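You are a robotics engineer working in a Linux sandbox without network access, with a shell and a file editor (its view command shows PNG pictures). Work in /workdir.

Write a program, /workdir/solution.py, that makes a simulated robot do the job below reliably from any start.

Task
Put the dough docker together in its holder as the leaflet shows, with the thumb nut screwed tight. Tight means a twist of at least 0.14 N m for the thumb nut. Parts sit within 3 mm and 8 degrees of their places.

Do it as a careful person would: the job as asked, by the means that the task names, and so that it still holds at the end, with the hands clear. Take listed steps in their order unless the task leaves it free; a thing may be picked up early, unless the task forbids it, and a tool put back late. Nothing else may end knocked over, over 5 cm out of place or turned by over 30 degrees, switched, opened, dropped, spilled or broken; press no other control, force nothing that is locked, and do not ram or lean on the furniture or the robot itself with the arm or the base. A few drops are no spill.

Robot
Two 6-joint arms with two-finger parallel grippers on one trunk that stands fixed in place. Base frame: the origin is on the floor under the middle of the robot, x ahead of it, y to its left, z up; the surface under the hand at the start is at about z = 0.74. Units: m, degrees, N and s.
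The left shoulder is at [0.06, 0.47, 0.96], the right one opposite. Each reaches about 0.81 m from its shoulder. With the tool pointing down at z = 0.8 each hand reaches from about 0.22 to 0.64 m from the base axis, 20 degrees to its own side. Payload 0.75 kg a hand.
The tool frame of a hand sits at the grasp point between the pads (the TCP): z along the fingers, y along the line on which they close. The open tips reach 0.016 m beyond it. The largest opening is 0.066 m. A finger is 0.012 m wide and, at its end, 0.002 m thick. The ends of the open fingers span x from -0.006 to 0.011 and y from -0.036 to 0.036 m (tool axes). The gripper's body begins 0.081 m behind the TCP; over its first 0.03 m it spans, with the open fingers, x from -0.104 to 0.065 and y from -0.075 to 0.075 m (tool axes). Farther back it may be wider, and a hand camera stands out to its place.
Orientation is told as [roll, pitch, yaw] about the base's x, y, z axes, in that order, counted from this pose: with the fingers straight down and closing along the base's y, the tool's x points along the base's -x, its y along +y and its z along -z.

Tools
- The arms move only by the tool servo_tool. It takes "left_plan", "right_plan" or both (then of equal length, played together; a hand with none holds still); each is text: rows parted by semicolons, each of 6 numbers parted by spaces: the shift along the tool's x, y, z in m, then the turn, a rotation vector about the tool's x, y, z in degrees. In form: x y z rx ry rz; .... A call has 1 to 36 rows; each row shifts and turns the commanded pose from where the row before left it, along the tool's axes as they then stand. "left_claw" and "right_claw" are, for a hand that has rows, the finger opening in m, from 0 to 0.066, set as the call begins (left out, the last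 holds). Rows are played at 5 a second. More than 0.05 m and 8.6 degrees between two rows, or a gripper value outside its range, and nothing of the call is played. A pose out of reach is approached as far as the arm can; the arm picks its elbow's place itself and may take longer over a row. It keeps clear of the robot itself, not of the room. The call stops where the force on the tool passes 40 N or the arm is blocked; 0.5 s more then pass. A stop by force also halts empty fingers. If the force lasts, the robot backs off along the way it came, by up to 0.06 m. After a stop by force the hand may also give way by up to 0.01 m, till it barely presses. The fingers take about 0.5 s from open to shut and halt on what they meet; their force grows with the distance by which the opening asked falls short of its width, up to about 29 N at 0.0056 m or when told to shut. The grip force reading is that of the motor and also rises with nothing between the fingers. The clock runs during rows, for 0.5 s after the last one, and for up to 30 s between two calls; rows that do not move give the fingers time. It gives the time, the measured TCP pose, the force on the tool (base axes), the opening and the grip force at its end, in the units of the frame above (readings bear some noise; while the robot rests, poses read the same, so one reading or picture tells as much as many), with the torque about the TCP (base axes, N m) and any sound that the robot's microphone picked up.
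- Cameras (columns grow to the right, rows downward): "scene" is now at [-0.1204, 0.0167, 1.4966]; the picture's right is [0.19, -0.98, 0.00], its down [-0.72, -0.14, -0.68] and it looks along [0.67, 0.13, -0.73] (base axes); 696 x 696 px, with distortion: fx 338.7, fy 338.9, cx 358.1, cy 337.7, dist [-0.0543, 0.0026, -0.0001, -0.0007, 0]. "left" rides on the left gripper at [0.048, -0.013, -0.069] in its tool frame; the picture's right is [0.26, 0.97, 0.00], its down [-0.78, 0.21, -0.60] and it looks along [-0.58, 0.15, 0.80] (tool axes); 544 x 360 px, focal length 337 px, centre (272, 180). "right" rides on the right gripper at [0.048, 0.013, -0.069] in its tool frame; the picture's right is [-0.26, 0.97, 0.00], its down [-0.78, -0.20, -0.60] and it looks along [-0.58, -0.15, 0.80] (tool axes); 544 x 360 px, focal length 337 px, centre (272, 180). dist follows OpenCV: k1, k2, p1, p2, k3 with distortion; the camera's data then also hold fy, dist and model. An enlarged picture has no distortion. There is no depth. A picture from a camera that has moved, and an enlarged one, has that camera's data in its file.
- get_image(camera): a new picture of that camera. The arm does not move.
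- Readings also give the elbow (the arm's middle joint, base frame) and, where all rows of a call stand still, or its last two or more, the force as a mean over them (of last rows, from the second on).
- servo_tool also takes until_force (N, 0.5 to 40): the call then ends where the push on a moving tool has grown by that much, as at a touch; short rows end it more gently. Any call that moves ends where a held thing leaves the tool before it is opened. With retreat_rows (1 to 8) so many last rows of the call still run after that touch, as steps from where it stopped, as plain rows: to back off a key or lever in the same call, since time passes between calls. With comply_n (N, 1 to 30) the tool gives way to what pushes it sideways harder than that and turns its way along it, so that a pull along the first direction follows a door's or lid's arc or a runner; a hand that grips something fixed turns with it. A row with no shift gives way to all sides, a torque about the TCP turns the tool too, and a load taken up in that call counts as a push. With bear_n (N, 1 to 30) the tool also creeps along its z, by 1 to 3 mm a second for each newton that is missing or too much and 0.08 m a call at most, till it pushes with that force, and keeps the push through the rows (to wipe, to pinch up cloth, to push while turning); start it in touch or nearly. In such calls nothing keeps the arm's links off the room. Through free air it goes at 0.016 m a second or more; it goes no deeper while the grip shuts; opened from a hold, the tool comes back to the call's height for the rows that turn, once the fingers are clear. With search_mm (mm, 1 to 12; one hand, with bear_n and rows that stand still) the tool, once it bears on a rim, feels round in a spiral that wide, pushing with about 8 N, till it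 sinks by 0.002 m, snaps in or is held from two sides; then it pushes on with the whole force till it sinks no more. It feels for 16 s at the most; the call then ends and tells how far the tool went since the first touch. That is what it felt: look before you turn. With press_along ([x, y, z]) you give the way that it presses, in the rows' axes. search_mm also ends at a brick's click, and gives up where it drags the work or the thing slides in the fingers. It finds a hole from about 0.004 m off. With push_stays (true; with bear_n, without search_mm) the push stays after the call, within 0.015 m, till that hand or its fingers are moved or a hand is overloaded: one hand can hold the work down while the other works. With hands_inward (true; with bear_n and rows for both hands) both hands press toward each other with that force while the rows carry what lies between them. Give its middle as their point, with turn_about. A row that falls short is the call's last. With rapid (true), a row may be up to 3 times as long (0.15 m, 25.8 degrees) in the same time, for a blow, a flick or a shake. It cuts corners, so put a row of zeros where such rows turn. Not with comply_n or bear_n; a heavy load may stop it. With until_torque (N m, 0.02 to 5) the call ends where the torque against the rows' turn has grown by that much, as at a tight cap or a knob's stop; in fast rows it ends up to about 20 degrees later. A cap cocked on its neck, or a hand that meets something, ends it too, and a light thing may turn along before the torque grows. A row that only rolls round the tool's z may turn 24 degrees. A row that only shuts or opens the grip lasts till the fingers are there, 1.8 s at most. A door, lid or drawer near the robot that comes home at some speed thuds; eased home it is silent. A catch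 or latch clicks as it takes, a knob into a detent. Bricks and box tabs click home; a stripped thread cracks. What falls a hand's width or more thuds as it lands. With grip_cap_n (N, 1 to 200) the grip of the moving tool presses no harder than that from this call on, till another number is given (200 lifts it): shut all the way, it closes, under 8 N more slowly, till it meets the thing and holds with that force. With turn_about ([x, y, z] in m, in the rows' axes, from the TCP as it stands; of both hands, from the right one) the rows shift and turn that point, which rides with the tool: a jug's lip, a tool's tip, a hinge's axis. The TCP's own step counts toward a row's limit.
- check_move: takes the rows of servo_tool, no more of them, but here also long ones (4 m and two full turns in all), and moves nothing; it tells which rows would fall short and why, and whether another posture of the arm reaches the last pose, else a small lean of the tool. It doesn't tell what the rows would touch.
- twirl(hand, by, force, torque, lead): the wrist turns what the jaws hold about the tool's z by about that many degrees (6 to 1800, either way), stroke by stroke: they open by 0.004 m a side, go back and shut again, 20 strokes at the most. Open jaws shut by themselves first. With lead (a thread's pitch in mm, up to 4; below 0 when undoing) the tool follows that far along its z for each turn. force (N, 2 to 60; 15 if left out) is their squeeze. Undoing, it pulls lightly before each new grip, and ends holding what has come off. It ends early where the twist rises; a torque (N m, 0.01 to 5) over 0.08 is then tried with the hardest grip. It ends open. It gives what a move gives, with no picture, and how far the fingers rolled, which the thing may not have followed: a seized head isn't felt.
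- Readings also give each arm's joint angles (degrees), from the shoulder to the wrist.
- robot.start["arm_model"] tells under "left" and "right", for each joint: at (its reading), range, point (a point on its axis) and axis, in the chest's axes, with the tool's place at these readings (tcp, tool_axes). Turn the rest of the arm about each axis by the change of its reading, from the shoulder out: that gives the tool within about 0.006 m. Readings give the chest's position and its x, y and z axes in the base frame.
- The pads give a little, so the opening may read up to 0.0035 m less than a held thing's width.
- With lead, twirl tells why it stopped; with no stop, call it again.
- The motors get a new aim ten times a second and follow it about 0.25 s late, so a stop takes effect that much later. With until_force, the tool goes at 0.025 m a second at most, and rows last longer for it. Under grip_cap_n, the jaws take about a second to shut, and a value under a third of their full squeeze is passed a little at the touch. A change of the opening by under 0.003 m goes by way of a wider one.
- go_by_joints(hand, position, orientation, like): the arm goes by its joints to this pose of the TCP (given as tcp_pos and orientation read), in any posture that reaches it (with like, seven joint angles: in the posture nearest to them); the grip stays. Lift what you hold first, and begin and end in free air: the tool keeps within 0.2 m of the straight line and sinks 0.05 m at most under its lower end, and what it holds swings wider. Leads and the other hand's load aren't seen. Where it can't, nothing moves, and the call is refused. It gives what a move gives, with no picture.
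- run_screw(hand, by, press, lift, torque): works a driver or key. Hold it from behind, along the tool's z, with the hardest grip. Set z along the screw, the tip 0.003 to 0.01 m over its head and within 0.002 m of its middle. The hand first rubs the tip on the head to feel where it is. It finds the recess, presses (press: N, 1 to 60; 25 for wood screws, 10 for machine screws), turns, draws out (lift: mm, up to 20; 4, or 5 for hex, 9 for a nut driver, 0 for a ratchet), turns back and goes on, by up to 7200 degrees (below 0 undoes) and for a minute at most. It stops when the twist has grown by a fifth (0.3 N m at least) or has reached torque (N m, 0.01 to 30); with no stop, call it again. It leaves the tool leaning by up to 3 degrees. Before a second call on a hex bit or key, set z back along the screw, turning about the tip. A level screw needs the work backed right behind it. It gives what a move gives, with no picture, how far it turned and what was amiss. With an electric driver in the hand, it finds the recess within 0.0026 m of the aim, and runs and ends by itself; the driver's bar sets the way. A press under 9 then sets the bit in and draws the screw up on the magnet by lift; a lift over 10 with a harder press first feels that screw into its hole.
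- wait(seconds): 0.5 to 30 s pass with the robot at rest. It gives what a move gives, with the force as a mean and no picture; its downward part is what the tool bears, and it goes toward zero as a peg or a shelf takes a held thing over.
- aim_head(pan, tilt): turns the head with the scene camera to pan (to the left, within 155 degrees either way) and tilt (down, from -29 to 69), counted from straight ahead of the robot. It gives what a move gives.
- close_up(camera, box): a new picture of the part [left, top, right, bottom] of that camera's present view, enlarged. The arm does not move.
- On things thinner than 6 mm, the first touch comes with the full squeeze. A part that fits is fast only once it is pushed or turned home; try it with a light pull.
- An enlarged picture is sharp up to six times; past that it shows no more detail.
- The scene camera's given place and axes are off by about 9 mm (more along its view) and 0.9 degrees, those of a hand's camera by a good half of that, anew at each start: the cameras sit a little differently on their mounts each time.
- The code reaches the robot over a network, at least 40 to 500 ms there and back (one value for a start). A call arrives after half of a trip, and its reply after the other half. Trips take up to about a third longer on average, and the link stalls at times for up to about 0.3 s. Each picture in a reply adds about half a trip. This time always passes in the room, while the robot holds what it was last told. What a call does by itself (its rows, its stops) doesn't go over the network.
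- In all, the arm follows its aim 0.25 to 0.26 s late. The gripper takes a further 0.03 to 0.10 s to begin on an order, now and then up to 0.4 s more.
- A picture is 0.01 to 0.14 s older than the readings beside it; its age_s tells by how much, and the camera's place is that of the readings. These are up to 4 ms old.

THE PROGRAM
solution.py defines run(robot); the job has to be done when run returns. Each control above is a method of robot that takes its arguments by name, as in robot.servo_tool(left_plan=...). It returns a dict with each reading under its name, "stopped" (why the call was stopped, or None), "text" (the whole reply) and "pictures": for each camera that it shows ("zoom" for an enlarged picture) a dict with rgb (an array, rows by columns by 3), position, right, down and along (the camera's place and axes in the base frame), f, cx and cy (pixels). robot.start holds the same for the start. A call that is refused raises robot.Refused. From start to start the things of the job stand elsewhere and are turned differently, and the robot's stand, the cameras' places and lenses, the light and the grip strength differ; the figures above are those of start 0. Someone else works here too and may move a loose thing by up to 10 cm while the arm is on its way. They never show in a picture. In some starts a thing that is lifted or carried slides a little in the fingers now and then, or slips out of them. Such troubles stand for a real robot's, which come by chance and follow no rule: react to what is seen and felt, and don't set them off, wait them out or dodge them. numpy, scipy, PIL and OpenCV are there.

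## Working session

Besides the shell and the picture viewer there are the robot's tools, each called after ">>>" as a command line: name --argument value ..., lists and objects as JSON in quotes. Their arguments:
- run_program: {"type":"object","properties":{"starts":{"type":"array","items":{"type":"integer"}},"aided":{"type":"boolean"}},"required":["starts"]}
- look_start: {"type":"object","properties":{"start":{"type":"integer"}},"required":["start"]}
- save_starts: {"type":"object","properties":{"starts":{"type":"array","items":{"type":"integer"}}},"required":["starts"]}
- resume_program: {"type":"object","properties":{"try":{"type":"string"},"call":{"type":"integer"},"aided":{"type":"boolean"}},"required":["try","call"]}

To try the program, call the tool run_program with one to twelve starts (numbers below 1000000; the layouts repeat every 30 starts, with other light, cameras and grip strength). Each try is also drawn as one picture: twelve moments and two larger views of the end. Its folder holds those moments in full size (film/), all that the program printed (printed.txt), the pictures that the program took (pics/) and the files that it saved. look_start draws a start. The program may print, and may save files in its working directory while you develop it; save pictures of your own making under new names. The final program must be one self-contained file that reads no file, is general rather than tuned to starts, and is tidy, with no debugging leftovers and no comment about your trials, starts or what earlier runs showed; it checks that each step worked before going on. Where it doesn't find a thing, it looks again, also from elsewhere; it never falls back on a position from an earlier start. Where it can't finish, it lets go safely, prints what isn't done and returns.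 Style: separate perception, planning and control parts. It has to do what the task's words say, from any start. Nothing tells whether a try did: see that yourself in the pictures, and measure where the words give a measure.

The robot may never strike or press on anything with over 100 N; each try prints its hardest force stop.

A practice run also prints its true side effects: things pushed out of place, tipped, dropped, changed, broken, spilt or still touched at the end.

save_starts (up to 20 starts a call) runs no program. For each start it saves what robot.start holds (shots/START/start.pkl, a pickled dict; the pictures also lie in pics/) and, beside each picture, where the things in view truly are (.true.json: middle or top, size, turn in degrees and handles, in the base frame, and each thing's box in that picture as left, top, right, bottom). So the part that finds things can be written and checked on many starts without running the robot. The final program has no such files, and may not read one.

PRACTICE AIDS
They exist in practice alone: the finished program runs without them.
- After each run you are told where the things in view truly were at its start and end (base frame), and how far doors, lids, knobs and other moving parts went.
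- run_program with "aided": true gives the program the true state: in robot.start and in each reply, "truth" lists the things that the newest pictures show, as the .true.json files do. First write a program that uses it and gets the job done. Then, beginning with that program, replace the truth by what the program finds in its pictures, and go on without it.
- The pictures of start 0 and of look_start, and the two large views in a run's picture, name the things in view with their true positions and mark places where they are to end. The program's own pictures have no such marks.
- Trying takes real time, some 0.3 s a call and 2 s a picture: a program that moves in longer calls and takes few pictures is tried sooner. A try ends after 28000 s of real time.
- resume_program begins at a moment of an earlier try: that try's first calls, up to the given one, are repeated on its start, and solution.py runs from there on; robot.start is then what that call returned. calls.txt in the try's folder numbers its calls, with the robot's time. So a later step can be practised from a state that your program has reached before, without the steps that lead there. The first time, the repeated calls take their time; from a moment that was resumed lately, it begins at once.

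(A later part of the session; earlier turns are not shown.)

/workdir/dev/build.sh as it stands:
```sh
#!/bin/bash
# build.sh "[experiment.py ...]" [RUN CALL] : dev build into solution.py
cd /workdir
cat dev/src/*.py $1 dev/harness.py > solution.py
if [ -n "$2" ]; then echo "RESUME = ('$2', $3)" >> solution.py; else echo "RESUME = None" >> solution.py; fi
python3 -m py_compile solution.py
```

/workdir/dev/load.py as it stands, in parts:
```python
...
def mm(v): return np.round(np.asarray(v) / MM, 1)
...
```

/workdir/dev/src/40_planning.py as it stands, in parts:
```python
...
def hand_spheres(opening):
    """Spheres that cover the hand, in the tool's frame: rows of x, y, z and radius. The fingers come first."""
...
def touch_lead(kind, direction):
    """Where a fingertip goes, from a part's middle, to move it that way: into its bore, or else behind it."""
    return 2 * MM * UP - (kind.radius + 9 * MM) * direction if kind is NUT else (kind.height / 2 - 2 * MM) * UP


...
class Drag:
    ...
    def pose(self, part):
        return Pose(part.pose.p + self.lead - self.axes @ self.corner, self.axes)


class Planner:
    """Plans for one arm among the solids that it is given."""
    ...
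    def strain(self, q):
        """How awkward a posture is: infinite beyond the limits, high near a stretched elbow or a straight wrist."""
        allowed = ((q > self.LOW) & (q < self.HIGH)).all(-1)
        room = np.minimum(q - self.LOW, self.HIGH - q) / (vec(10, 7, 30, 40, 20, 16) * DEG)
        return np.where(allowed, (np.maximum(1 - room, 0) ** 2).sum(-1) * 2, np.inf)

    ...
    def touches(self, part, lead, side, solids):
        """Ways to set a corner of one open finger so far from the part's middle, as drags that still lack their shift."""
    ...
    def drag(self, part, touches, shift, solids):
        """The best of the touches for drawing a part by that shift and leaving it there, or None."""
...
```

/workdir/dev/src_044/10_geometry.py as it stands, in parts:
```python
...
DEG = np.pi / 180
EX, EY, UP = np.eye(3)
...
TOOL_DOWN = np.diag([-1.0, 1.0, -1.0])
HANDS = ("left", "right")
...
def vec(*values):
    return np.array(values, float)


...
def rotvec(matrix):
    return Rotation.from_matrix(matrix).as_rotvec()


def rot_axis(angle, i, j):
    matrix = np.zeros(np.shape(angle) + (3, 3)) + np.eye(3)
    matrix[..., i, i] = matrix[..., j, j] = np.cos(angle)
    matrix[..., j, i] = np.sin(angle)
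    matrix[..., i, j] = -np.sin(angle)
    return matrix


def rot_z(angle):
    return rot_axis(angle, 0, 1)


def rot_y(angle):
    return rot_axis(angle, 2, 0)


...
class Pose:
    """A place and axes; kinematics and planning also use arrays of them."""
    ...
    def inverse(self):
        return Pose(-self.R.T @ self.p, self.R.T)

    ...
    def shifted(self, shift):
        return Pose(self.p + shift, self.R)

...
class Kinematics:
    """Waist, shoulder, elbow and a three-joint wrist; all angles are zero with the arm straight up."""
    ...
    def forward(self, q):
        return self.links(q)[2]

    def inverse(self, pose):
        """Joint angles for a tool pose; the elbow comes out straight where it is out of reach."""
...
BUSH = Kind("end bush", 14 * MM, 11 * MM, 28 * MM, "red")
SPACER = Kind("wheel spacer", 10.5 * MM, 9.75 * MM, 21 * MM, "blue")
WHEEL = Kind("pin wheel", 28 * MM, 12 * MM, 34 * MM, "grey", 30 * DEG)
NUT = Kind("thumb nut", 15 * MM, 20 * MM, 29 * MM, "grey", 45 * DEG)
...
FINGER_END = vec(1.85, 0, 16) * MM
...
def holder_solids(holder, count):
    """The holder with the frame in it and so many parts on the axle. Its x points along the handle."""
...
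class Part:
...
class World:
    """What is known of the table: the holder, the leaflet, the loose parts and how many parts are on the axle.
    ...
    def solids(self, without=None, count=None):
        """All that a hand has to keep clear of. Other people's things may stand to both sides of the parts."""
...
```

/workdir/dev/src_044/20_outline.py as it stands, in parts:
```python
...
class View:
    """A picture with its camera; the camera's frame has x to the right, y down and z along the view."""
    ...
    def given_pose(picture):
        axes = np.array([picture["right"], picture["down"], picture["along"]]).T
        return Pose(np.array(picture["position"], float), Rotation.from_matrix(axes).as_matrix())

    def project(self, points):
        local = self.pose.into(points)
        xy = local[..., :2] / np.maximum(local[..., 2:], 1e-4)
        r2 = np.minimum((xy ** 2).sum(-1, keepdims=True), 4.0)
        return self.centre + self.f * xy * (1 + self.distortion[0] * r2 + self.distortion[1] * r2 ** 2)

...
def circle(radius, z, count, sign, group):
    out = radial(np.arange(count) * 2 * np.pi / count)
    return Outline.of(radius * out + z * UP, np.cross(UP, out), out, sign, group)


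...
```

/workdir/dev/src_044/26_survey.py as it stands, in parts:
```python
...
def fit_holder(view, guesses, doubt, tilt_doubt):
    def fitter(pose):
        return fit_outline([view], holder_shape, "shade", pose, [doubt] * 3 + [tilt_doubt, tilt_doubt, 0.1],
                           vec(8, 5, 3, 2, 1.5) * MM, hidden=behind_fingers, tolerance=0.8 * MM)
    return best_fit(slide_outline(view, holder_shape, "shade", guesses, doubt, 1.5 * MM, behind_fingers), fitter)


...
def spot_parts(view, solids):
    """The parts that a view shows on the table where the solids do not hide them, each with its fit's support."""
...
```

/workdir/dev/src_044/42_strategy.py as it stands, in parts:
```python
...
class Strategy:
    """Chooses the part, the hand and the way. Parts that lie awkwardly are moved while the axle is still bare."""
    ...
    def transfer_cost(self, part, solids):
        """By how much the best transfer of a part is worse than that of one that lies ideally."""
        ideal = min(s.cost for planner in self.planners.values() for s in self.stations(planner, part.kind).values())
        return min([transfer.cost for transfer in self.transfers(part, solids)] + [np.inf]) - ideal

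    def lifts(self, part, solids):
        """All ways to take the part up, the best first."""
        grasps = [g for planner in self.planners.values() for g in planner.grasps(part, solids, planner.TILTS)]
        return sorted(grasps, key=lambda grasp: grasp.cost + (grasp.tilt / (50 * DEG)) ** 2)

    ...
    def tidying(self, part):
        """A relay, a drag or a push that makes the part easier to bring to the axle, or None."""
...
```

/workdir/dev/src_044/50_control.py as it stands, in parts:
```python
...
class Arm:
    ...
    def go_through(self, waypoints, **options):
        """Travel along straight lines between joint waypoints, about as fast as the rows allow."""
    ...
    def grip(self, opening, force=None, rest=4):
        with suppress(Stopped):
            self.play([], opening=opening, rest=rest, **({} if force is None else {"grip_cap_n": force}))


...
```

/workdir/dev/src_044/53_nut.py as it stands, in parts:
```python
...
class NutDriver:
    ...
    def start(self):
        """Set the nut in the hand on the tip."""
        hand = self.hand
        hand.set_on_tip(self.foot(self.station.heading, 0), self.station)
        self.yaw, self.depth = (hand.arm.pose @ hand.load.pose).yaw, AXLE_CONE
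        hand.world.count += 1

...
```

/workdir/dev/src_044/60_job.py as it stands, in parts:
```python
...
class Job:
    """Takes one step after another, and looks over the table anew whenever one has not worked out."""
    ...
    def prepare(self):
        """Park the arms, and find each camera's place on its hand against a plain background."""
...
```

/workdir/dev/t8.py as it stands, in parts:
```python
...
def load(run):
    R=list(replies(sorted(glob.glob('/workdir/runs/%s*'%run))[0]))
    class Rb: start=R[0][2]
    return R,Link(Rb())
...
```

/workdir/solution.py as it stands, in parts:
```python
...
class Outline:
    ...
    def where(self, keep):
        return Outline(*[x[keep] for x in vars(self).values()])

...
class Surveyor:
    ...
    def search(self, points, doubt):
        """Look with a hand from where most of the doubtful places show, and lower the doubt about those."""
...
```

View /tmp/a.png

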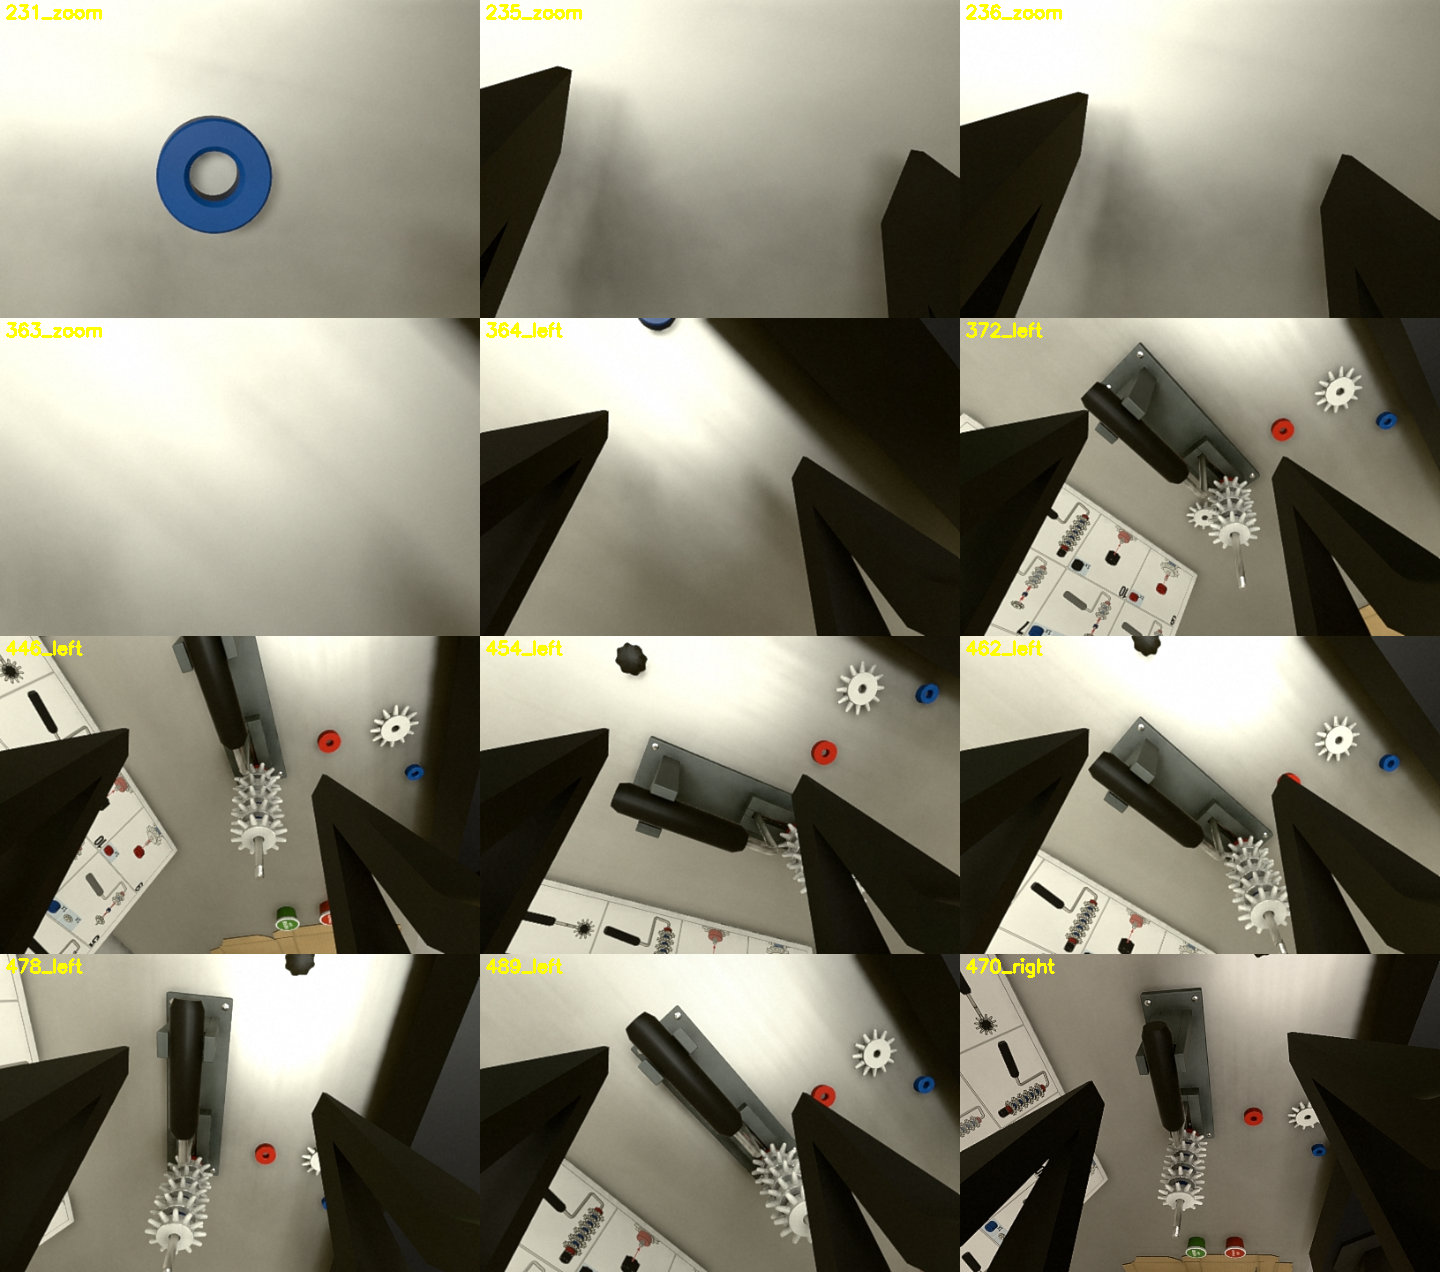

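```bash
cd /workdir; cat dev/load.py; cat runs/044_start21/pics/000_scene.json | cut -c1-600; sed -n '425,445p' runs/044_start21/calls.txt | cut -c1-100; ls runs/044_start21/film
```

```text
"""exec this: the present sources plus drawing helpers and the recorded sets"""
import sys,glob,pickle,os,time,json
exec(''.join(open(f).read() for f in sorted(glob.glob('/workdir/dev/src/*.py'))))
exec(open('/workdir/dev/drawing.py').read())
np.set_printoptions(precision=2, suppress=True, linewidth=200); cv2.setNumThreads(1)
def mm(v): return np.round(np.asarray(v) / MM, 1)
def dg(v): return np.round(np.asarray(v) / DEG, 1)
def show(*a,**k): pass
def note(*a): pass
def mkview(d):
    v=View(dict(rgb=cv2.imdecode(d['rgb'],1),f=d['f'],cx=d['centre'][0],cy=d['centre'][1]),Pose(*d['pose']))
    v.tool=d['tool'] and Pose(*d['tool']);v.opening=d['opening'];return v
def sets(key,pat='*'):
    for f in sorted(glob.glob('/workdir/dev/sets/%s.pkl'%pat),key=lambda f:(f.split('_')[0],int(f.split('start')[1][:-4]))):
        for e in pickle.load(open(f,'rb'))[key]:
            e['run']=os.path.basename(f)[:-4];yield e
{"position": [-0.1251, 0.0179, 1.4906], "right": [0.2134, -0.977, 0.0], "down": [-0.7611, -0.1663, -0.627], "along": [0.6125, 0.1338, -0.779], "f": 342.9, "cx": 358.1, "cy": 337.7, "fy": 343.1, "dist": [-0.0543, 0.0026, -0.0001, -0.0007, 0], "model": "radial", "age_s": 0.073}
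425 732.0 s get_image
426 740.6 s servo_tool
427 740.7 s get_image
428 740.8 s close_up
429 740.9 s close_up
430 741.0 s close_up
431 741.0 s close_up
432 754.6 s servo_tool
433 754.6 s get_image
434 762.0 s servo_tool
435 768.1 s servo_tool
436 768.2 s get_image
437 776.5 s servo_tool
438 776.6 s get_image
439 776.7 s close_up
440 776.8 s close_up
441 776.9 s close_up
442 777.0 s close_up
443 791.3 s servo_tool
444 791.3 s get_image
445 798.4 s servo_tool
00_0s.png
01_25s.png
02_70s.png
03_111s.png
04_159s.png
05_222s.png
06_310s.png
07_432s.png
08_583s.png
09_650s.png
10_717s.png
11_798s.png
```

```bash
cd /workdir; sed -n 1,75p dev/src/20_outline.py | grep -v '#DEV$'
```

```text
# ======================================================================================
# Perception: pictures, and fitting the outlines of known shapes to their edges
# ======================================================================================

class View:
    """A picture with its camera; the camera's frame has x to the right, y down and z along the view."""

    CHANNELS = {"grey": lambda r, g, b: (r + g + b) / 3,
                "shade": lambda r, g, b: 80 * np.log(np.maximum(np.maximum(r, g), b) + 25),
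                "red": lambda r, g, b: r - (g + b) / 2,
                "blue": lambda r, g, b: b - r}

    def __init__(self, picture, pose):
        self.rgb = np.asarray(picture["rgb"])
        self.pose = pose
        self.f = picture["f"]
        self.centre = vec(picture["cx"], picture["cy"])
        self.size = vec(self.rgb.shape[1], self.rgb.shape[0])
        self.distortion = picture["dist"][:2] if "dist" in picture else (0.0, 0.0)
        self.tool = self.opening = None
        self._channels = {}

    @staticmethod
    def given_pose(picture):
        axes = np.array([picture["right"], picture["down"], picture["along"]]).T
        return Pose(np.array(picture["position"], float), Rotation.from_matrix(axes).as_matrix())

    def project(self, points):
        local = self.pose.into(points)
        xy = local[..., :2] / np.maximum(local[..., 2:], 1e-4)
        r2 = np.minimum((xy ** 2).sum(-1, keepdims=True), 4.0)
        return self.centre + self.f * xy * (1 + self.distortion[0] * r2 + self.distortion[1] * r2 ** 2)

    def ray(self, pixel):
        xy = (np.asarray(pixel) - self.centre) / self.f
        return unit(self.pose.R @ vec(xy[0], xy[1], 1))

    def scale(self, point):
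        """Pixels to a metre at that point."""
        return self.f / max(self.pose.into(point)[2], 1e-3)

    def shows(self, pixels, border=3.0):
        return ((pixels > border) & (pixels < self.size - border)).all(-1)

    def channel(self, name):
        if name not in self._channels:
            r, g, b = self.rgb.astype(np.float32).transpose(2, 0, 1)
            self._channels[name] = self.CHANNELS[name](r, g, b)
        return self._channels[name]


def sample(image, pixels):
    """The image's values at pixel places given as an array of rows by columns by two."""
    place = (pixels - 0.5).astype(np.float32)
    return cv2.remap(image, place[..., 0], place[..., 1], cv2.INTER_LINEAR, borderMode=cv2.BORDER_REPLICATE)


@dataclass
class Outline:
    """Points on the edges of a shape. A sign of 1 means that the picture's value falls outward, 0 either way."""
    points: np.ndarray
    tangents: np.ndarray
    outward: np.ndarray
    signs: np.ndarray
    groups: np.ndarray

    @staticmethod
    def of(points, tangents, outward, sign, group):
        n = len(points)
        return Outline(points, np.broadcast_to(tangents, (n, 3)), np.broadcast_to(outward, (n, 3)),
                       np.full(n, sign), np.full(n, group, object))

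    @staticmethod
```

```bash
cd /workdir; cat > /tmp/d1.py <<'EOF'
exec(open('/workdir/dev/load.py').read())
d='/workdir/runs/044_start21/pics/'
H=Pose(vec(.4,.22,.74),rot_z(-90*DEG))
ims=[]
for n in ['446_left','454_left','478_left','470_right']:
    j=json.load(open(d+n+'.json'));j['rgb']=cv2.imread(d+n+'.png')[...,::-1]
    v=View(j,View.given_pose(j))
    g=[Pose(H.p+k*UP,H.R@rot_z(y*DEG)) for k in (0,-.015,.015) for y in (0,-5,5)]
    f=fit_holder(v,g,.06,.06)
    v.pose=H@f.pose.inverse()@v.pose
    print(n,round(f.support,2),mm(v.pose.p),[(p.kind.name,mm(p.pose.p)) for s,p in spot_parts(v,holder_solids(H,10))])
    im=np.clip((j['rgb'][...,::-1]/255.)**.45*255,0,255).astype(np.uint8)
    im=cv2.resize(im,None,fx=1.5,fy=1.5)
    for x,z,c in ((.19,.74,(0,255,255)),(.17,.74,(0,255,0)),(.15,.74,(255,255,0)),(.17,.80,(0,0,255))):
        P=np.c_[np.full(60,x),np.linspace(0,.5,60),np.full(60,z)]
        for p in v.project(P)*1.5: cv2.circle(im,tuple(int(a) for a in p),1,c,-1)
    ims.append(im)
cv2.imwrite('/tmp/a.png',np.vstack([np.hstack(ims[:2]),np.hstack(ims[2:])]))
EOF
python3 /tmp/d1.py
```

```text
446_left 0.63 [ 361.1   35.2 1084.6] [('end bush', array([305.5, 224.8, 745.5])), ('wheel spacer', array([201.1, 300.7, 744.9])), ('wheel spacer', array([864.1, 439.6, 750.5])), ('pin wheel', array([228.5, 226.5, 746. ])), ('thumb nut', array([430. , 569.3, 750. ]))]
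454_left 0.5 [ 305.8   36.1 1076.6] [('end bush', array([304.1, 215.4, 745.5])), ('wheel spacer', array([196.1, 295.7, 744.9])), ('pin wheel', array([225.7, 216.7, 746. ])), ('thumb nut', array([301.8, -17.9, 750. ]))]
478_left 0.71 [ 370.4   -1.3 1084.8] [('end bush', array([304.1, 215.6, 745.5]))]
470_right 0.5 [ 373.8 -108.8 1018.1] [('end bush', array([307.5, 219.7, 745.5])), ('wheel spacer', array([191.4, 328.6, 744.9]))]
```

View /tmp/a.png

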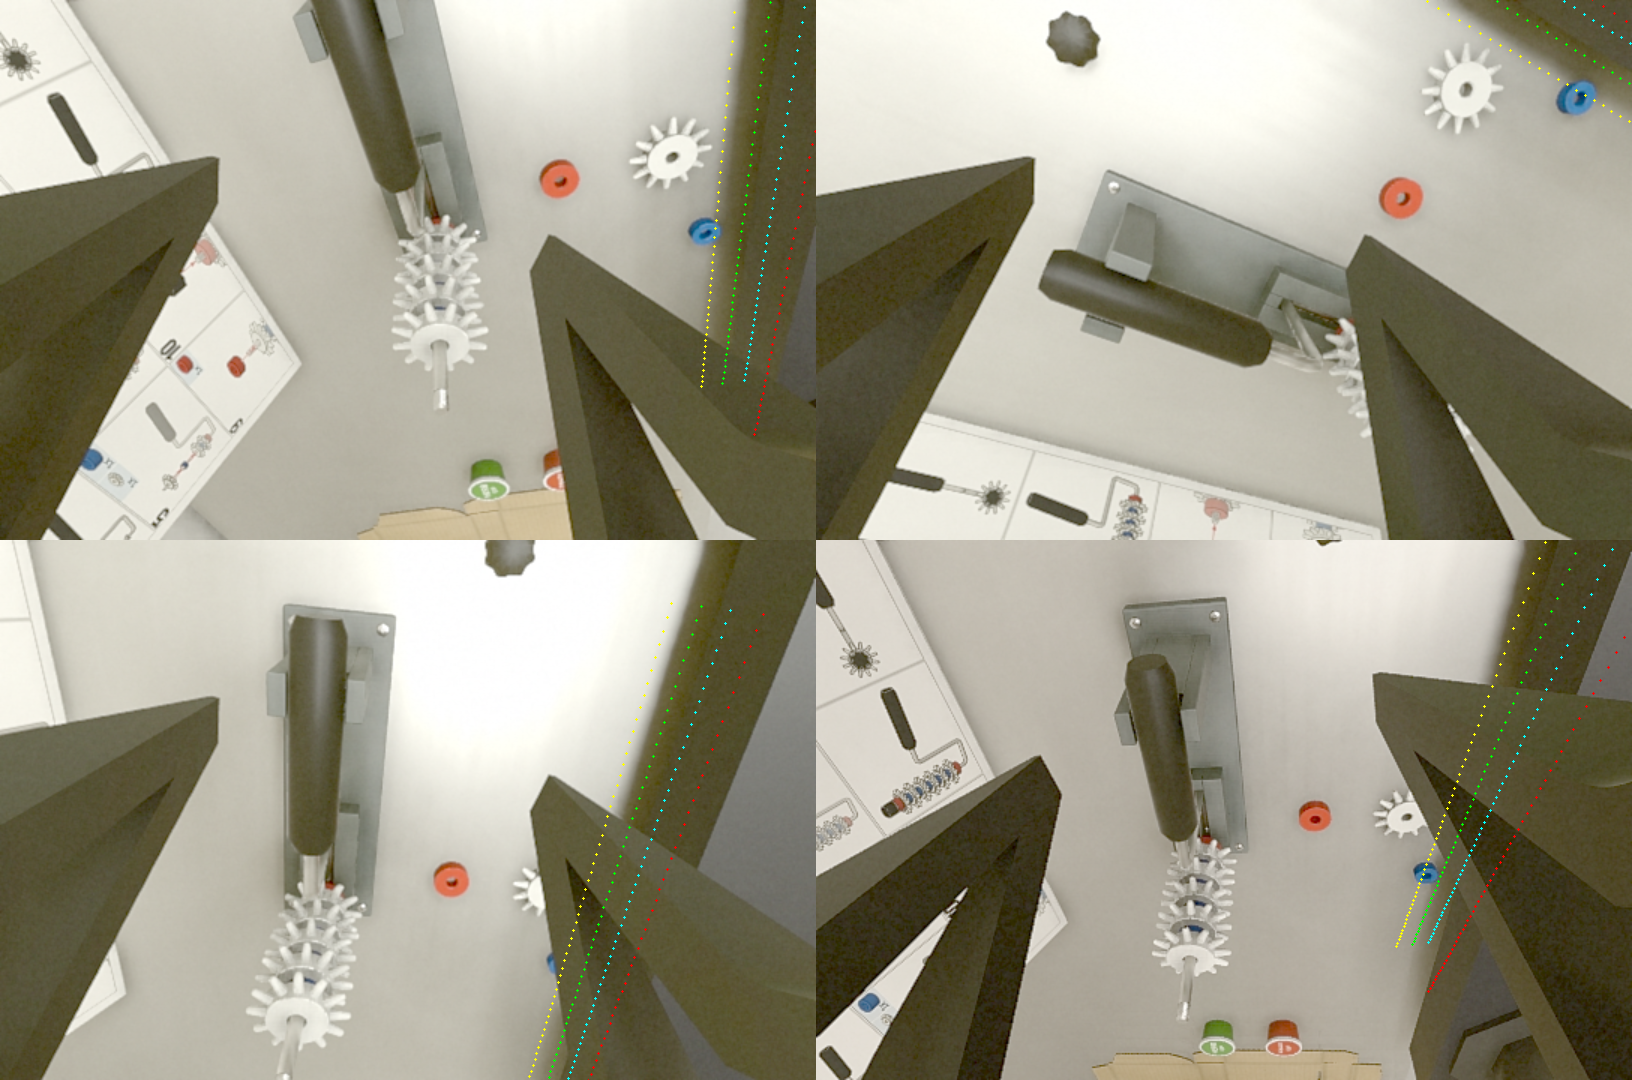

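```bash
cd /workdir; cat > dev/t60.py <<'EOF'
exec(open('/workdir/dev/load.py').read())
S=pickle.load(open('/workdir/shots/0/start.pkl','rb'))
def planners():
    out={}
    for h in HANDS:
        K=Kinematics(S['arm_model'][h],vec(*S['chest position']))
        tool=Pose(vec(*S[h+'_tcp_pos']),Rotation.from_euler('xyz',S[h+'_orientation'],degrees=True).as_matrix()@TOOL_DOWN)
        out[h]=Planner(h,K,tool.inverse()@View.given_pose(S['pictures'][h]))
    return out
def case(kind,x,y,H=(.4,.22),others=(),count=10):
    Hp=Pose(vec(*H,.74),rot_z(-90*DEG))
    part=Part(kind,Pose(vec(x,y,.74+kind.height/2)))
    W=World(Hp,Pose(Hp.p+vec(.205,0,0)),[part]+[Part(k,Pose(vec(a,b,.74+k.height/2))) for k,a,b in others],count,count)
    st=Strategy(W,planners());t=time.time()
    direct=st.transfer_cost(part,W.solids(part,13));lifts=st.lifts(part,W.solids(part));m=st.tidying(part)
    print(kind.name,x,y,'direct',round(direct,1),'lift',lifts and round(lifts[0].cost,1),type(m).__name__,m and (round(m.cost,1),mm(m.shift) if isinstance(m,Drag) else mm(m.spot)),round(time.time()-t,1),flush=True)
    return st,part,W
if __name__=='__main__' and len(sys.argv)==1:
    O=[(WHEEL,.226,.218),(BUSH,.304,.217),(NUT,.302,-.017)]
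    for x in (.215,.205,.2,.197,.193,.188): case(SPACER,x,.296,others=O)
    for x in (.205,.197,.19): case(SPACER,x,0.1); case(BUSH,x,0.1); case(NUT,x,0.1)
    for x in (.21,.2): case(WHEEL,x,0.1); case(WHEEL,x,0.35)
EOF
python3 dev/t60.py; grep -n -B2 -A12 'check_move' dev/e*.py dev/x*.py | head -60
```

```text
wheel spacer 0.215 0.296 direct 1.1 lift 0.3 NoneType None 0.3
wheel spacer 0.205 0.296 direct 2.4 lift 1.7 NoneType None 0.2
wheel spacer 0.2 0.296 direct 5.9 lift 4.7 NoneType None 2.9
wheel spacer 0.197 0.296 direct inf lift [] NoneType None 0.7
wheel spacer 0.193 0.296 direct inf lift [] NoneType None 0.7
wheel spacer 0.188 0.296 direct inf lift [] NoneType None 0.7
wheel spacer 0.205 0.1 direct inf lift 1.6 Relay (np.float64(1.9), array([310. , 300. , 744.9])) 0.8
end bush 0.205 0.1 direct inf lift 1.8 Relay (np.float64(2.2), array([250. ,   0. , 745.5])) 0.6
thumb nut 0.205 0.1 direct 2.4 lift 1.4 NoneType None 0.7
wheel spacer 0.197 0.1 direct inf lift [] NoneType None 1.1
end bush 0.197 0.1 direct inf lift [] NoneType None 1.0
thumb nut 0.197 0.1 direct inf lift [] NoneType None 23.9
wheel spacer 0.19 0.1 direct inf lift [] NoneType None 1.4
end bush 0.19 0.1 direct inf lift [] NoneType None 1.7
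thumb nut 0.19 0.1 direct inf lift [] NoneType None 27.1
pin wheel 0.21 0.1 direct 11.2 lift 2.9 Relay (np.float64(4.1), array([410., 400., 746.])) 2.3
pin wheel 0.21 0.35 direct 1.3 lift 0.5 NoneType None 0.2
pin wheel 0.2 0.1 direct inf lift 8.9 Drag (np.float64(6.1), array([ 18.1, -67.6,   0. ])) 6.5
pin wheel 0.2 0.35 direct 6.4 lift 5.1 NoneType None 0.4
dev/x2.py-11-                P = [c, Pose(vec(.35, y, .95), R), Pose(vec(x, y, .95), R), Pose(vec(x, y, .72), R)]
dev/x2.py-12-                rows = ';'.join(' '.join('%.5f' % v for v in (*(a.inverse() @ b).p, *rotvec((a.inverse() @ b).R) / DEG)) for a, b in zip(P, P[1:]))
dev/x2.py:13:                r = robot.check_move(left_plan=rows); out.append((az, tilt, flip, x, y, r['text']))
dev/x2.py-14-                note(az, tilt, flip, round(x, 2), y, r['text'].replace('\n', ' | '), list(r) if len(out) == 1 else '')
dev/x2.py-15-    pickle.dump(out, open('probe.pkl', 'wb'))
```

```bash
cd /workdir; cat dev/x2.py; f=$(grep -l 'fall short\|falls short\|would' runs/00*/trace.txt runs/00*/printed.txt 2>/dev/null | head -3); echo $f; for g in $f; do grep 'short' $g | sed -n '1p;30p;60p' | cut -c1-500; done
```

```text
def run(robot):
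    link = Link(robot); L, Rr = Arm(link, 'left'), Arm(link, 'right')
    L.synchronise(); Rr.synchronise()
    travel(Rr, Pose(vec(.3, -.55, 1.05), TOOL_DOWN))
    out = []
    for az, tilt, flip in [(0, 0, 0), (-90, 0, 0), (-20, 25, 1), (-30, -15, 0), (-70, 25, 1)]:
        R = tool_axes(az * DEG, tilt * DEG, flip)
        travel(L, Pose(vec(.35, .2, 1.0), R), 1.0); c = L.kinematics.forward(L.command)
        for y in (0, .15, .3, .4, .47, .6):
            for x in np.arange(.12, .38, .03):
                P = [c, Pose(vec(.35, y, .95), R), Pose(vec(x, y, .95), R), Pose(vec(x, y, .72), R)]
                rows = ';'.join(' '.join('%.5f' % v for v in (*(a.inverse() @ b).p, *rotvec((a.inverse() @ b).R) / DEG)) for a, b in zip(P, P[1:]))
                r = robot.check_move(left_plan=rows); out.append((az, tilt, flip, x, y, r['text']))
                note(az, tilt, flip, round(x, 2), y, r['text'].replace('\n', ' | '), list(r) if len(out) == 1 else '')
    pickle.dump(out, open('probe.pkl', 'wb'))
```

```bash
cd /workdir; f=$(ls runs/*/probe.pkl | head -1); echo $f; python3 - <<EOF
import pickle
o=pickle.load(open('$f','rb'))
for e in o:
    if e[4] in (0.3,) and e[3]<0.26: print(e[:3],round(e[3],2),e[4],e[5].replace('\n',' | ')[:420])
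EOF
```

```text
runs/010_start0/probe.pkl
(0, 0, 0) 0.12 0.3 left hand would fall short: row 3 (row 3: the arm would meet the robot's body; short by 0.134 m and 0.0 degrees; no clear posture reaches the last pose from here)
(0, 0, 0) 0.15 0.3 left hand would fall short: row 3 (row 3: the arm would meet the robot's body; short by 0.134 m and 0.0 degrees; no clear posture reaches the last pose from here)
(0, 0, 0) 0.18 0.3 left hand would fall short: row 3 (row 3: the arm would meet the robot's body; short by 0.135 m and 0.0 degrees; no clear posture reaches the last pose from here)
(0, 0, 0) 0.21 0.3 left hand would fall short: row 3 (row 3: the arm would meet the robot's body; short by 0.047 m and 0.0 degrees; no clear posture reaches the last pose from here; it does with the tool turned by [-21.0, 21.0, 0.0] degrees about the base axes)
(0, 0, 0) 0.24 0.3 left hand would fall short: row 3 (row 3: the arm would meet the robot's body; short by 0.036 m and 0.0 degrees; no clear posture reaches the last pose from here; it does with the tool turned by [-11.0, 11.0, 0.0] degrees about the base axes)
(-90, 0, 0) 0.12 0.3 left hand would fall short: row 3 (row 3: the arm would meet the robot's body; short by 0.134 m and 0.0 degrees; no clear posture reaches the last pose from here)
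(-90, 0, 0) 0.15 0.3 left hand would fall short: row 3 (row 3: the arm would meet the robot's body; short by 0.134 m and 0.0 degrees; no clear posture reaches the last pose from here)
(-90, 0, 0) 0.18 0.3 left hand would fall short: row 3 (row 3: the arm would meet the robot's body; short by 0.134 m and 0.0 degrees; no clear posture reaches the last pose from here)
(-90, 0, 0) 0.21 0.3 left hand would fall short: row 3 (row 3: the arm would meet the robot's body; short by 0.134 m and 0.0 degrees; no clear posture reaches the last pose from here)
(-90, 0, 0) 0.24 0.3 left hand would fall short: row 3 (row 3: the arm would meet the robot's body; short by 0.045 m and 0.0 degrees; no clear posture reaches the last pose from here; it does with the tool turned by [0.0, 15.0, 0.0] degrees about the base axes)
(-20, 25, 1) 0.12 0.3 left hand would fall short: row 3 (row 3: the arm would meet the robot's body; short by 0.134 m and 0.0 degrees; no clear posture reaches the last pose from here)
(-20, 25, 1) 0.15 0.3 left hand would fall short: row 3 (row 3: the arm would meet the robot's body; short by 0.134 m and 0.0 degrees; no clear posture reaches the last pose from here)
(-20, 25, 1) 0.18 0.3 left hand would fall short: row 3 (row 3: the arm would meet the robot's body; short by 0.134 m and 0.0 degrees; no clear posture reaches the last pose from here)
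(-20, 25, 1) 0.21 0.3 left hand would fall short: row 3 (row 3: the arm would meet the robot's body; short by 0.112 m and 0.0 degrees; no clear posture reaches the last pose from here)
(-20, 25, 1) 0.24 0.3 left hand would fall short: row 3 (row 3: the arm would meet the robot's body; short by 0.091 m and 0.0 degrees; no clear posture reaches the last pose from here)
(-30, -15, 0) 0.12 0.3 left hand would fall short: row 3 (row 3: the arm would meet the robot's body; short by 0.135 m and 0.0 degrees; no clear posture reaches the last pose from here)
(-30, -15, 0) 0.15 0.3 left hand would fall short: row 3 (row 3: the arm would meet the robot's body; short by 0.135 m and 0.0 degrees; no clear posture reaches the last pose from here)
(-30, -15, 0) 0.18 0.3 left hand would fall short: row 3 (row 3: the arm would meet the robot's body; short by 0.135 m and 0.0 degrees; no clear posture reaches the last pose from here)
(-30, -15, 0) 0.21 0.3 left hand would fall short: row 3 (row 3: the arm would meet the robot's body; short by 0.102 m and 0.0 degrees; no clear posture reaches the last pose from here; it does with the tool turned by [-13.0, 7.0, 4.0] degrees about the base axes)
(-30, -15, 0) 0.24 0.3 every row is in reach
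(-70, 25, 1) 0.12 0.3 left hand would fall short: row 2, 3 (row 2: joint 6 at its end (1 is at the shoulder); short by 0.007 m and 0.0 degrees; no clear posture reaches the last pose from here)
(-70, 25, 1) 0.15 0.3 left hand would fall short: row 3 (row 3: the arm would meet the robot's body; short by 0.185 m and 0.0 degrees; no clear posture reaches the last pose from here)
(-70, 25, 1) 0.18 0.3 left hand would fall short: row 3 (row 3: the arm would meet the robot's body; short by 0.163 m and 0.0 degrees; no clear posture reaches the last pose from here)
(-70, 25, 1) 0.21 0.3 left hand would fall short: row 3 (row 3: the arm would meet the robot's body; short by 0.14 m and 0.0 degrees; no clear posture reaches the last pose from here)
(-70, 25, 1) 0.24 0.3 left hand would fall short: row 3 (row 3: the arm would meet the robot's body; short by 0.096 m and 0.0 degrees; no clear posture reaches the last pose from here; it does with the tool turned by [-9.0, 26.0, -13.0] degrees about the base axes)
```

```bash
cd /workdir; cat > dev/x60.py <<'EOF'


def run(robot):
    import re
    job = Job(robot); job.prepare()
    hand = job.hands["left"]; arm, K, pl = hand.arm, hand.arm.kinematics, hand.planner
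    rng = np.random.default_rng(0); out = []
    arm.go_through([arm.joints, K.inverse(Pose(vec(.36, .15, 1.05), TOOL_DOWN))], rest=1)
    for opening in (0.034, 0.066):
        arm.grip(opening)
        n = 0
        while n < 130:
            y = rng.uniform(-0.1, 0.3)
            a = rng.uniform((-180, -35, -50), (180, 35, 50)) * DEG
            if n % 2: a[1] = 0
            R = rot_z(a[0]) @ rot_axis(a[1], 1, 2) @ rot_y(a[2]) @ TOOL_DOWN
            if R[0, 2] > -0.1: continue
            sp = hand_spheres(opening)
            def at(x): return Pose(vec(x, y, 0.745) - R @ FINGER_END, R)
            mine = (at(0).out(sp[:, :3])[:, 0] - sp[:, 3])[at(0).out(sp[:, :3])[:, 2] - sp[:, 3] < 0.84].min()
            qs = np.array([K.inverse(at(x - mine)) for x in (0.25, 0.2, 0.17)])
            if not np.isfinite(pl.strain(qs)).all() or np.abs(qs[0] - qs[2]).max() > 60 * DEG or mine < -0.05: continue
            P = [arm.aim] + [K.forward(q) for q in np.linspace(arm.command, K.inverse(at(0.25 - mine).shifted(0.15 * UP)), 24)[1:]] + [at(0.25 - mine), at(0.15 - mine)]
            rows = ';'.join(' '.join('%.5f' % v for v in (*(p.inverse() @ q).p, *rotvec((p.inverse() @ q).R) / DEG)) for p, q in zip(P, P[1:]))
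            try: text = robot.check_move(left_plan=rows)["text"]
            except robot.Refused as e: text = "refused %s" % e
            out.append((opening, y, R, mine, text)); n += 1
    pickle.dump(out, open("probe.pkl", "wb"))
EOF
dev/build.sh dev/x60.py
```

```text
(no output)
```

>>> run_program --starts '[0]' --aided true

```text
start 0: the program ran to its end; ended at 39 s after 269 calls; force stops 0; side effects: none; picture: runs/045_start0/film.png
truly, at the start (base frame, m): end bush middle [0.599, -0.159, 0.745], turned 2.0 degrees; pin wheel middle [0.222, 0.221, 0.746], turned -2.0 degrees; wheel spacer middle [0.269, 0.471, 0.745], turned 8.0 degrees; pin wheel middle [0.369, 0.412, 0.746], turned 83.0 degrees; wheel spacer middle [0.327, 0.273, 0.745], turned -48.0 degrees; pin wheel middle [0.453, 0.236, 0.746], turned 40.0 degrees; wheel spacer middle [0.38, -0.11, 0.745], turned 77.0 degrees; pin wheel middle [0.509, 0.425, 0.746], turned -175.0 degrees; wheel spacer middle [0.267, 0.095, 0.745], turned -99.0 degrees; pin wheel middle [0.542, 0.229, 0.746], turned 96.0 degrees; wheel spacer middle [0.513, 0.055, 0.745], turned 0.0 degrees; pin wheel middle [0.233, 0.309, 0.746], turned -74.0 degrees; end bush middle [0.255, -0.132, 0.745], turned -15.0 degrees; thumb nut middle [0.319, -0.024, 0.75], turned -105.0 degrees; docker frame middle [0.4, 0.074, 0.842], turned -90.0 degrees; flower batter mould middle [0.375, -0.29, 0.759], turned -110.0 degrees
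truly, at the end (base frame, m): end bush middle [0.599, -0.159, 0.745], turned 2.0 degrees; pin wheel middle [0.222, 0.221, 0.746], turned -2.0 degrees; wheel spacer middle [0.269, 0.471, 0.745], turned 8.0 degrees; pin wheel middle [0.369, 0.412, 0.746], turned 83.0 degrees; wheel spacer middle [0.327, 0.273, 0.745], turned -48.0 degrees; pin wheel middle [0.453, 0.236, 0.746], turned 40.0 degrees; wheel spacer middle [0.38, -0.11, 0.745], turned 77.0 degrees; pin wheel middle [0.509, 0.425, 0.746], turned -175.0 degrees; wheel spacer middle [0.267, 0.095, 0.745], turned -99.0 degrees; pin wheel middle [0.542, 0.229, 0.746], turned 96.0 degrees; wheel spacer middle [0.513, 0.055, 0.745], turned 0.0 degrees; pin wheel middle [0.233, 0.309, 0.746], turned -74.0 degrees; end bush middle [0.255, -0.132, 0.745], turned -15.0 degrees; thumb nut middle [0.319, -0.024, 0.75], turned -105.0 degrees; docker frame middle [0.4, 0.074, 0.842], turned -90.0 degrees; rosette board middle [0.4, -0.58, 0.754], turned -90.0 degrees
```

```bash
cd /workdir; cp dev/solution_044.py solution.py; cat > dev/t61.py <<'EOF'
exec(open('/workdir/dev/load.py').read())
import re
o=pickle.load(open('/workdir/runs/045_start0/probe.pkl','rb'));rows=[]
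for op,y,R,mine,t in o:
    m=re.search(r'fall short: row 25 \(row 25: the arm would meet the robot\'s body; short by ([\d.]+) m',t)
    if not m: continue
    edge=.15+float(m[1]);sp=hand_spheres(op);P=Pose(vec(0,y,.745)-R@FINGER_END,R).out(sp[:,:3])
    k=np.where(P[:,2]-sp[:,3]<.84,P[:,0]-sp[:,3],9).argmin()
    rows.append((op*1e3,y*1e3,edge*1e3,(edge-mine)*1e3,k,sp[k,2]*1e3,P[k,2]*1e3,*R[0]))
r=np.array(rows);print(len(o),len(r));print([t[:150] for *_,t in o if 'row 25 (row 25: the arm would meet' not in t][:4])
for op in (34,66):
    for name,s in (('tip',r[:,5]>10),('finger',(r[:,5]<=10)&(r[:,4]<80)),('body',r[:,4]>=80)):
        e=r[s&(r[:,0]==op),2]
        if len(e): print(op,name,len(e),np.percentile(e,(0,10,50,90,100)))
print(r[np.argsort(r[:,3])][:25])
EOF
python3 dev/t61.py
```

```text
260 251
['left hand would fall short: row 24, 25 (row 24: joint 6 at its end (1 is at the shoulder); short by 0.123 m and 0.0 degrees; no clear posture reaches ', 'left hand would fall short: row 24, 25 (row 24: joint 6 at its end (1 is at the shoulder); short by 0.15 m and 0.0 degrees; no clear posture reaches t', 'every row is in reach', 'every row is in reach']
34 tip 40 [166.  169.9 175.  178.  179. ]
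34 finger 20 [174.  176.  178.  180.1 182. ]
34 body 68 [155. 161. 173. 179. 181.]
66 tip 47 [167.  170.6 177.  178.4 180. ]
66 finger 40 [175. 177. 179. 180. 180.]
66 body 36 [153.  158.5 175.  178.  180. ]
[[ 34.   252.52 166.   170.42   3.    14.7  749.31  -0.65  -0.07  -0.76]
 [ 34.   155.42 167.   170.99   3.    14.7  749.21  -0.69  -0.03  -0.73]
 [ 66.   219.42 168.   172.07   0.    14.7  749.2    0.69  -0.02  -0.72]
 [ 66.    82.93 167.   172.45   3.    14.7  749.16  -0.7   -0.06  -0.71]
 [ 34.   280.42 168.   173.83  40.    14.7  749.27   0.66   0.14  -0.74]
 [ 34.   130.93 170.   175.78   3.    14.7  748.87  -0.77  -0.1   -0.62]
 [ 66.   124.48 167.   176.11 152.   -84.   846.    -0.83   0.14  -0.54]
 [ 66.    63.14 171.   176.4    3.    14.7  748.81  -0.79  -0.04  -0.61]
 [ 66.   266.88 168.   176.48  40.    14.7  729.6    0.82   0.12  -0.55]
 [ 66.   106.74 171.   176.53  43.    14.7  751.8   -0.73   0.05  -0.68]
 [ 34.   184.84 169.   177.08   3.    14.7  748.5   -0.66  -0.26  -0.7 ]
 [ 34.   -31.46 171.   177.53 153.   -84.   854.72  -0.83   0.03  -0.55]
 [ 66.   141.39 171.   177.73   3.    14.7  748.78  -0.8   -0.08  -0.6 ]
 [ 34.     6.45 170.   178.02   3.    14.7  749.06  -0.71  -0.24  -0.66]
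 [ 66.   213.13 174.   178.65   0.    14.7  738.74   0.85  -0.01  -0.52]
 [ 34.   144.04 173.   178.88  40.    14.7  748.62   0.83   0.09  -0.56]
 [ 34.   203.09 174.   178.89  43.    14.7  748.32  -0.88   0.02  -0.48]
 [ 34.   280.05 173.   178.93  40.    14.7  757.92   0.6    0.16  -0.79]
 [ 66.   208.98 173.   179.08  43.    14.7  752.64  -0.77   0.06  -0.63]
 [ 34.    57.67 174.   179.13   0.    14.7  748.67   0.82  -0.05  -0.57]
 [ 66.   179.11 175.   180.18   0.    14.7  748.26   0.89  -0.02  -0.46]
 [ 34.   123.66 171.   180.57  40.    14.7  748.08   0.65   0.34  -0.68]
 [ 34.    72.91 175.   181.02   3.    14.7  748.29  -0.88  -0.08  -0.47]
 [ 34.   244.14 176.   181.06   3.    14.7  747.97  -0.92  -0.01  -0.39]
 [ 66.   129.38 176.   181.13  43.    14.7  761.68  -0.69   0.05  -0.72]]
```

```bash
cd /workdir; cat > /tmp/d2.py <<'EOF'
import sys; sys.argv.append('x')
exec(open('/workdir/dev/t60.py').read())
O=[(WHEEL,.226,.218),(BUSH,.304,.217),(NUT,.302,-.017)]
for x in (.205,.197):
    st,part,W=case(SPACER,x,.296,others=O)
    for pl in st.planners.values():
        for side in (1,-1):
            T=pl.touches(part,touch_lead(SPACER,EX),side,W.solids(part));print(pl.hand,side,len(T),T and (round(T[0].cost,1),T[0].axes[:,2],T[0].corner*1e3))
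    print(st.drag(part))
EOF
python3 /tmp/d2.py | cut -c1-200; for s in 20 29; do echo; cat runs/044_start$s/printed.txt | head -3; done; grep -c . runs/044_start20/calls.txt; grep -n go_by_joints runs/044_start20/calls.txt runs/044_start29/calls.txt | cut -c1-80
```

```text
wheel spacer 0.205 0.296 direct 2.4 lift 1.7 NoneType None 0.3
left 1 51 (np.float64(1.7), array([-0.72, -0.49, -0.5 ]), array([-3.05, 34.  , 16.  ]))
left -1 51 (np.float64(2.5), array([-0.77, -0.4 , -0.5 ]), array([  6.75, -34.  ,  16.  ]))
right 1 0 []
right -1 0 []
Drag(hand='left', heading=np.float64(0.02614541411709359), axes=array([[-0.69, -0.02, -0.73],
       [ 0.48,  0.74, -0.47],
       [ 0.55, -0.67, -0.5 ]]), corner=array([-0.  ,  0.03,  0.02]), lead=array([0., 0., 0.]), back=array([0.03, 0.02, 0.03]), cost=np.float64(1.902588705808048), shift=array([0.03, 0.03, 0.  ]))
wheel spacer 0.197 0.296 direct inf lift [] NoneType None 0.6
left 1 0 []
left -1 0 []
right 1 0 []
right -1 0 []
None

Setback with 5 parts on: the right arm fell short: out of reach.
Setback with 11 parts on: the pin wheel is not where it was.
Setback with 11 parts on: the right arm fell short: stopped in row 3 (right hand): the held thing left the tool; the commanded pose is now the measured one.

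Setback with 0 parts on: the right arm fell short: out of reach.
Setback with 0 parts on: the right arm fell short: stopped in row 4 (right hand): the held thing left the tool; the commanded pose is now the measured one.
Setback with 3 parts on: the axle's tip can't be made out.
730
runs/044_start20/calls.txt:1:1 0.8 s go_by_joints
runs/044_start20/calls.txt:4:4 8.2 s go_by_joints
runs/044_start20/calls.txt:214:214 440.6 s go_by_joints
runs/044_start20/calls.txt:216:216 443.9 s go_by_joints
runs/044_start20/calls.txt:411:411 834.8 s go_by_joints
runs/044_start29/calls.txt:1:1 0.8 s go_by_joints
runs/044_start29/calls.txt:4:4 6.8 s go_by_joints
runs/044_start29/calls.txt:240:240 438.4 s go_by_joints
runs/044_start29/calls.txt:242:242 442.8 s go_by_joints
runs/044_start29/calls.txt:268:268 487.2 s go_by_joints
runs/044_start29/calls.txt:466:466 860.1 s go_by_joints
runs/044_start29/calls.txt:491:491 910.6 s go_by_joints
```

```bash
cd /workdir; cat > /tmp/d2.py <<'EOF'
import sys; sys.argv.append('x')
exec(open('/workdir/dev/t60.py').read())
O=[(WHEEL,.226,.218),(BUSH,.304,.217),(NUT,.302,-.017)]
st,part,W=case(SPACER,.197,.296,others=O)
pl=st.planners['left'];pc=pl.pose_costs
def spy(*a,**k):
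    c=pc(*a,**k);print('  ',len(c),np.isfinite(c).sum(),c.min() if len(c) else None);return c
pl.pose_costs=spy
T=pl.touches(part,touch_lead(SPACER,EX),1,W.solids(part))
EOF
python3 /tmp/d2.py | cut -c1-200; python3 - <<'EOF'
import glob,json
for s,c in ((20,214),(29,240)):
    fs=sorted(glob.glob('/workdir/runs/044_start%d/pics/*.json'%s))
    fs=[f for f in fs if c-5<=int(f.split('/')[-1][:3])<=c+50]
    for f in fs: j=json.load(open(f));print(s,f.split('/')[-1],j['position'],j['along'])
EOF
sed -n '205,218p' runs/044_start20/calls.txt | tr '\n' ';'; echo; sed -n '230,244p' runs/044_start29/calls.txt | tr '\n' ';'
```

```text
wheel spacer 0.197 0.296 direct inf lift [] NoneType None 0.6
   4000 0 inf
   600 0 inf
   600 0 inf
   600 0 inf
   600 0 inf
   600 0 inf
   600 0 inf
   0 0 None
   0 0 None
20 216_zoom.json [0.4354, -0.0333, 1.0325] [-0.4512, -0.0419, -0.8914]
20 217_zoom.json [0.4354, -0.0333, 1.0325] [-0.4511, -0.0418, -0.8914]
20 220_zoom.json [0.3163, 0.0844, 0.8893] [-0.077, -0.4504, -0.8895]
20 222_zoom.json [0.3179, 0.0839, 0.8486] [-0.1057, -0.4709, -0.8759]
20 231_zoom.json [0.4415, -0.031, 1.0502] [-0.487, -0.0536, -0.8718]
20 235_zoom.json [0.4393, -0.0311, 1.0132] [-0.4801, -0.0561, -0.8754]
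20 243_zoom.json [0.4154, -0.0285, 1.0461] [-0.1892, -0.1411, -0.9717]
20 244_zoom.json [0.4154, -0.0285, 1.0459] [-0.1894, -0.1413, -0.9716]
20 245_right.json [0.4153, -0.0285, 1.0458] [-0.1896, -0.1415, -0.9716]
20 247_zoom.json [0.3518, 0.1204, 0.9054] [-0.1789, -0.1559, -0.9714]
20 255_zoom.json [0.4157, -0.0288, 1.0474] [-0.1881, -0.1354, -0.9728]
20 256_zoom.json [0.4157, -0.0288, 1.0472] [-0.1884, -0.1356, -0.9726]
20 257_right.json [0.4157, -0.0288, 1.0471] [-0.1885, -0.1357, -0.9726]
20 261_zoom.json [0.3546, 0.1131, 0.9072] [-0.2328, -0.0348, -0.9719]
20 263_zoom.json [0.3586, 0.1134, 0.8593] [-0.2409, -0.1019, -0.9652]
29 237_zoom.json [0.6419, -0.1922, 0.8685] [-0.4871, 0.6597, -0.5722]
29 239_zoom.json [0.637, -0.1578, 0.8334] [-0.4882, 0.6614, -0.5693]
29 245_zoom.json [0.6724, -0.1753, 0.8417] [-0.4727, 0.6657, -0.5774]
29 250_zoom.json [0.5478, -0.2438, 0.8541] [0.151, 0.8612, -0.4853]
29 252_zoom.json [0.5467, -0.2242, 0.8126] [0.1487, 0.8461, -0.5119]
29 269_zoom.json [0.342, -0.0307, 0.8094] [-0.8492, -0.2235, -0.4785]
29 273_zoom.json [0.6517, -0.1339, 0.9059] [-0.182, 0.0378, -0.9826]
29 280_zoom.json [0.5454, -0.1735, 0.8534] [0.826, 0.3997, -0.3974]
29 283_zoom.json [0.5649, -0.143, 0.8204] [0.8302, 0.3906, -0.3978]
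29 287_zoom.json [0.5944, -0.1712, 0.8276] [0.8305, 0.4, -0.3877]
205 427.3 s servo_tool;206 430.5 s servo_tool;207 431.6 s servo_tool;208 431.7 s close_up;209 432.1 s close_up;210 432.4 s get_image;211 436.9 s servo_tool;212 437.0 s close_up;213 439.0 s servo_tool;214 440.6 s go_by_joints;215 442.2 s servo_tool;216 443.9 s go_by_joints;217 447.3 s servo_tool;218 448.4 s servo_tool;
230 416.8 s servo_tool;231 417.8 s servo_tool;232 419.2 s servo_tool;233 420.6 s servo_tool;234 420.6 s close_up;235 422.1 s servo_tool;236 430.5 s servo_tool;237 435.1 s servo_tool;238 435.2 s close_up;239 437.1 s servo_tool;240 438.4 s go_by_joints;241 440.0 s servo_tool;242 442.8 s go_by_joints;243 449.5 s servo_tool;244 449.6 s close_up;
```

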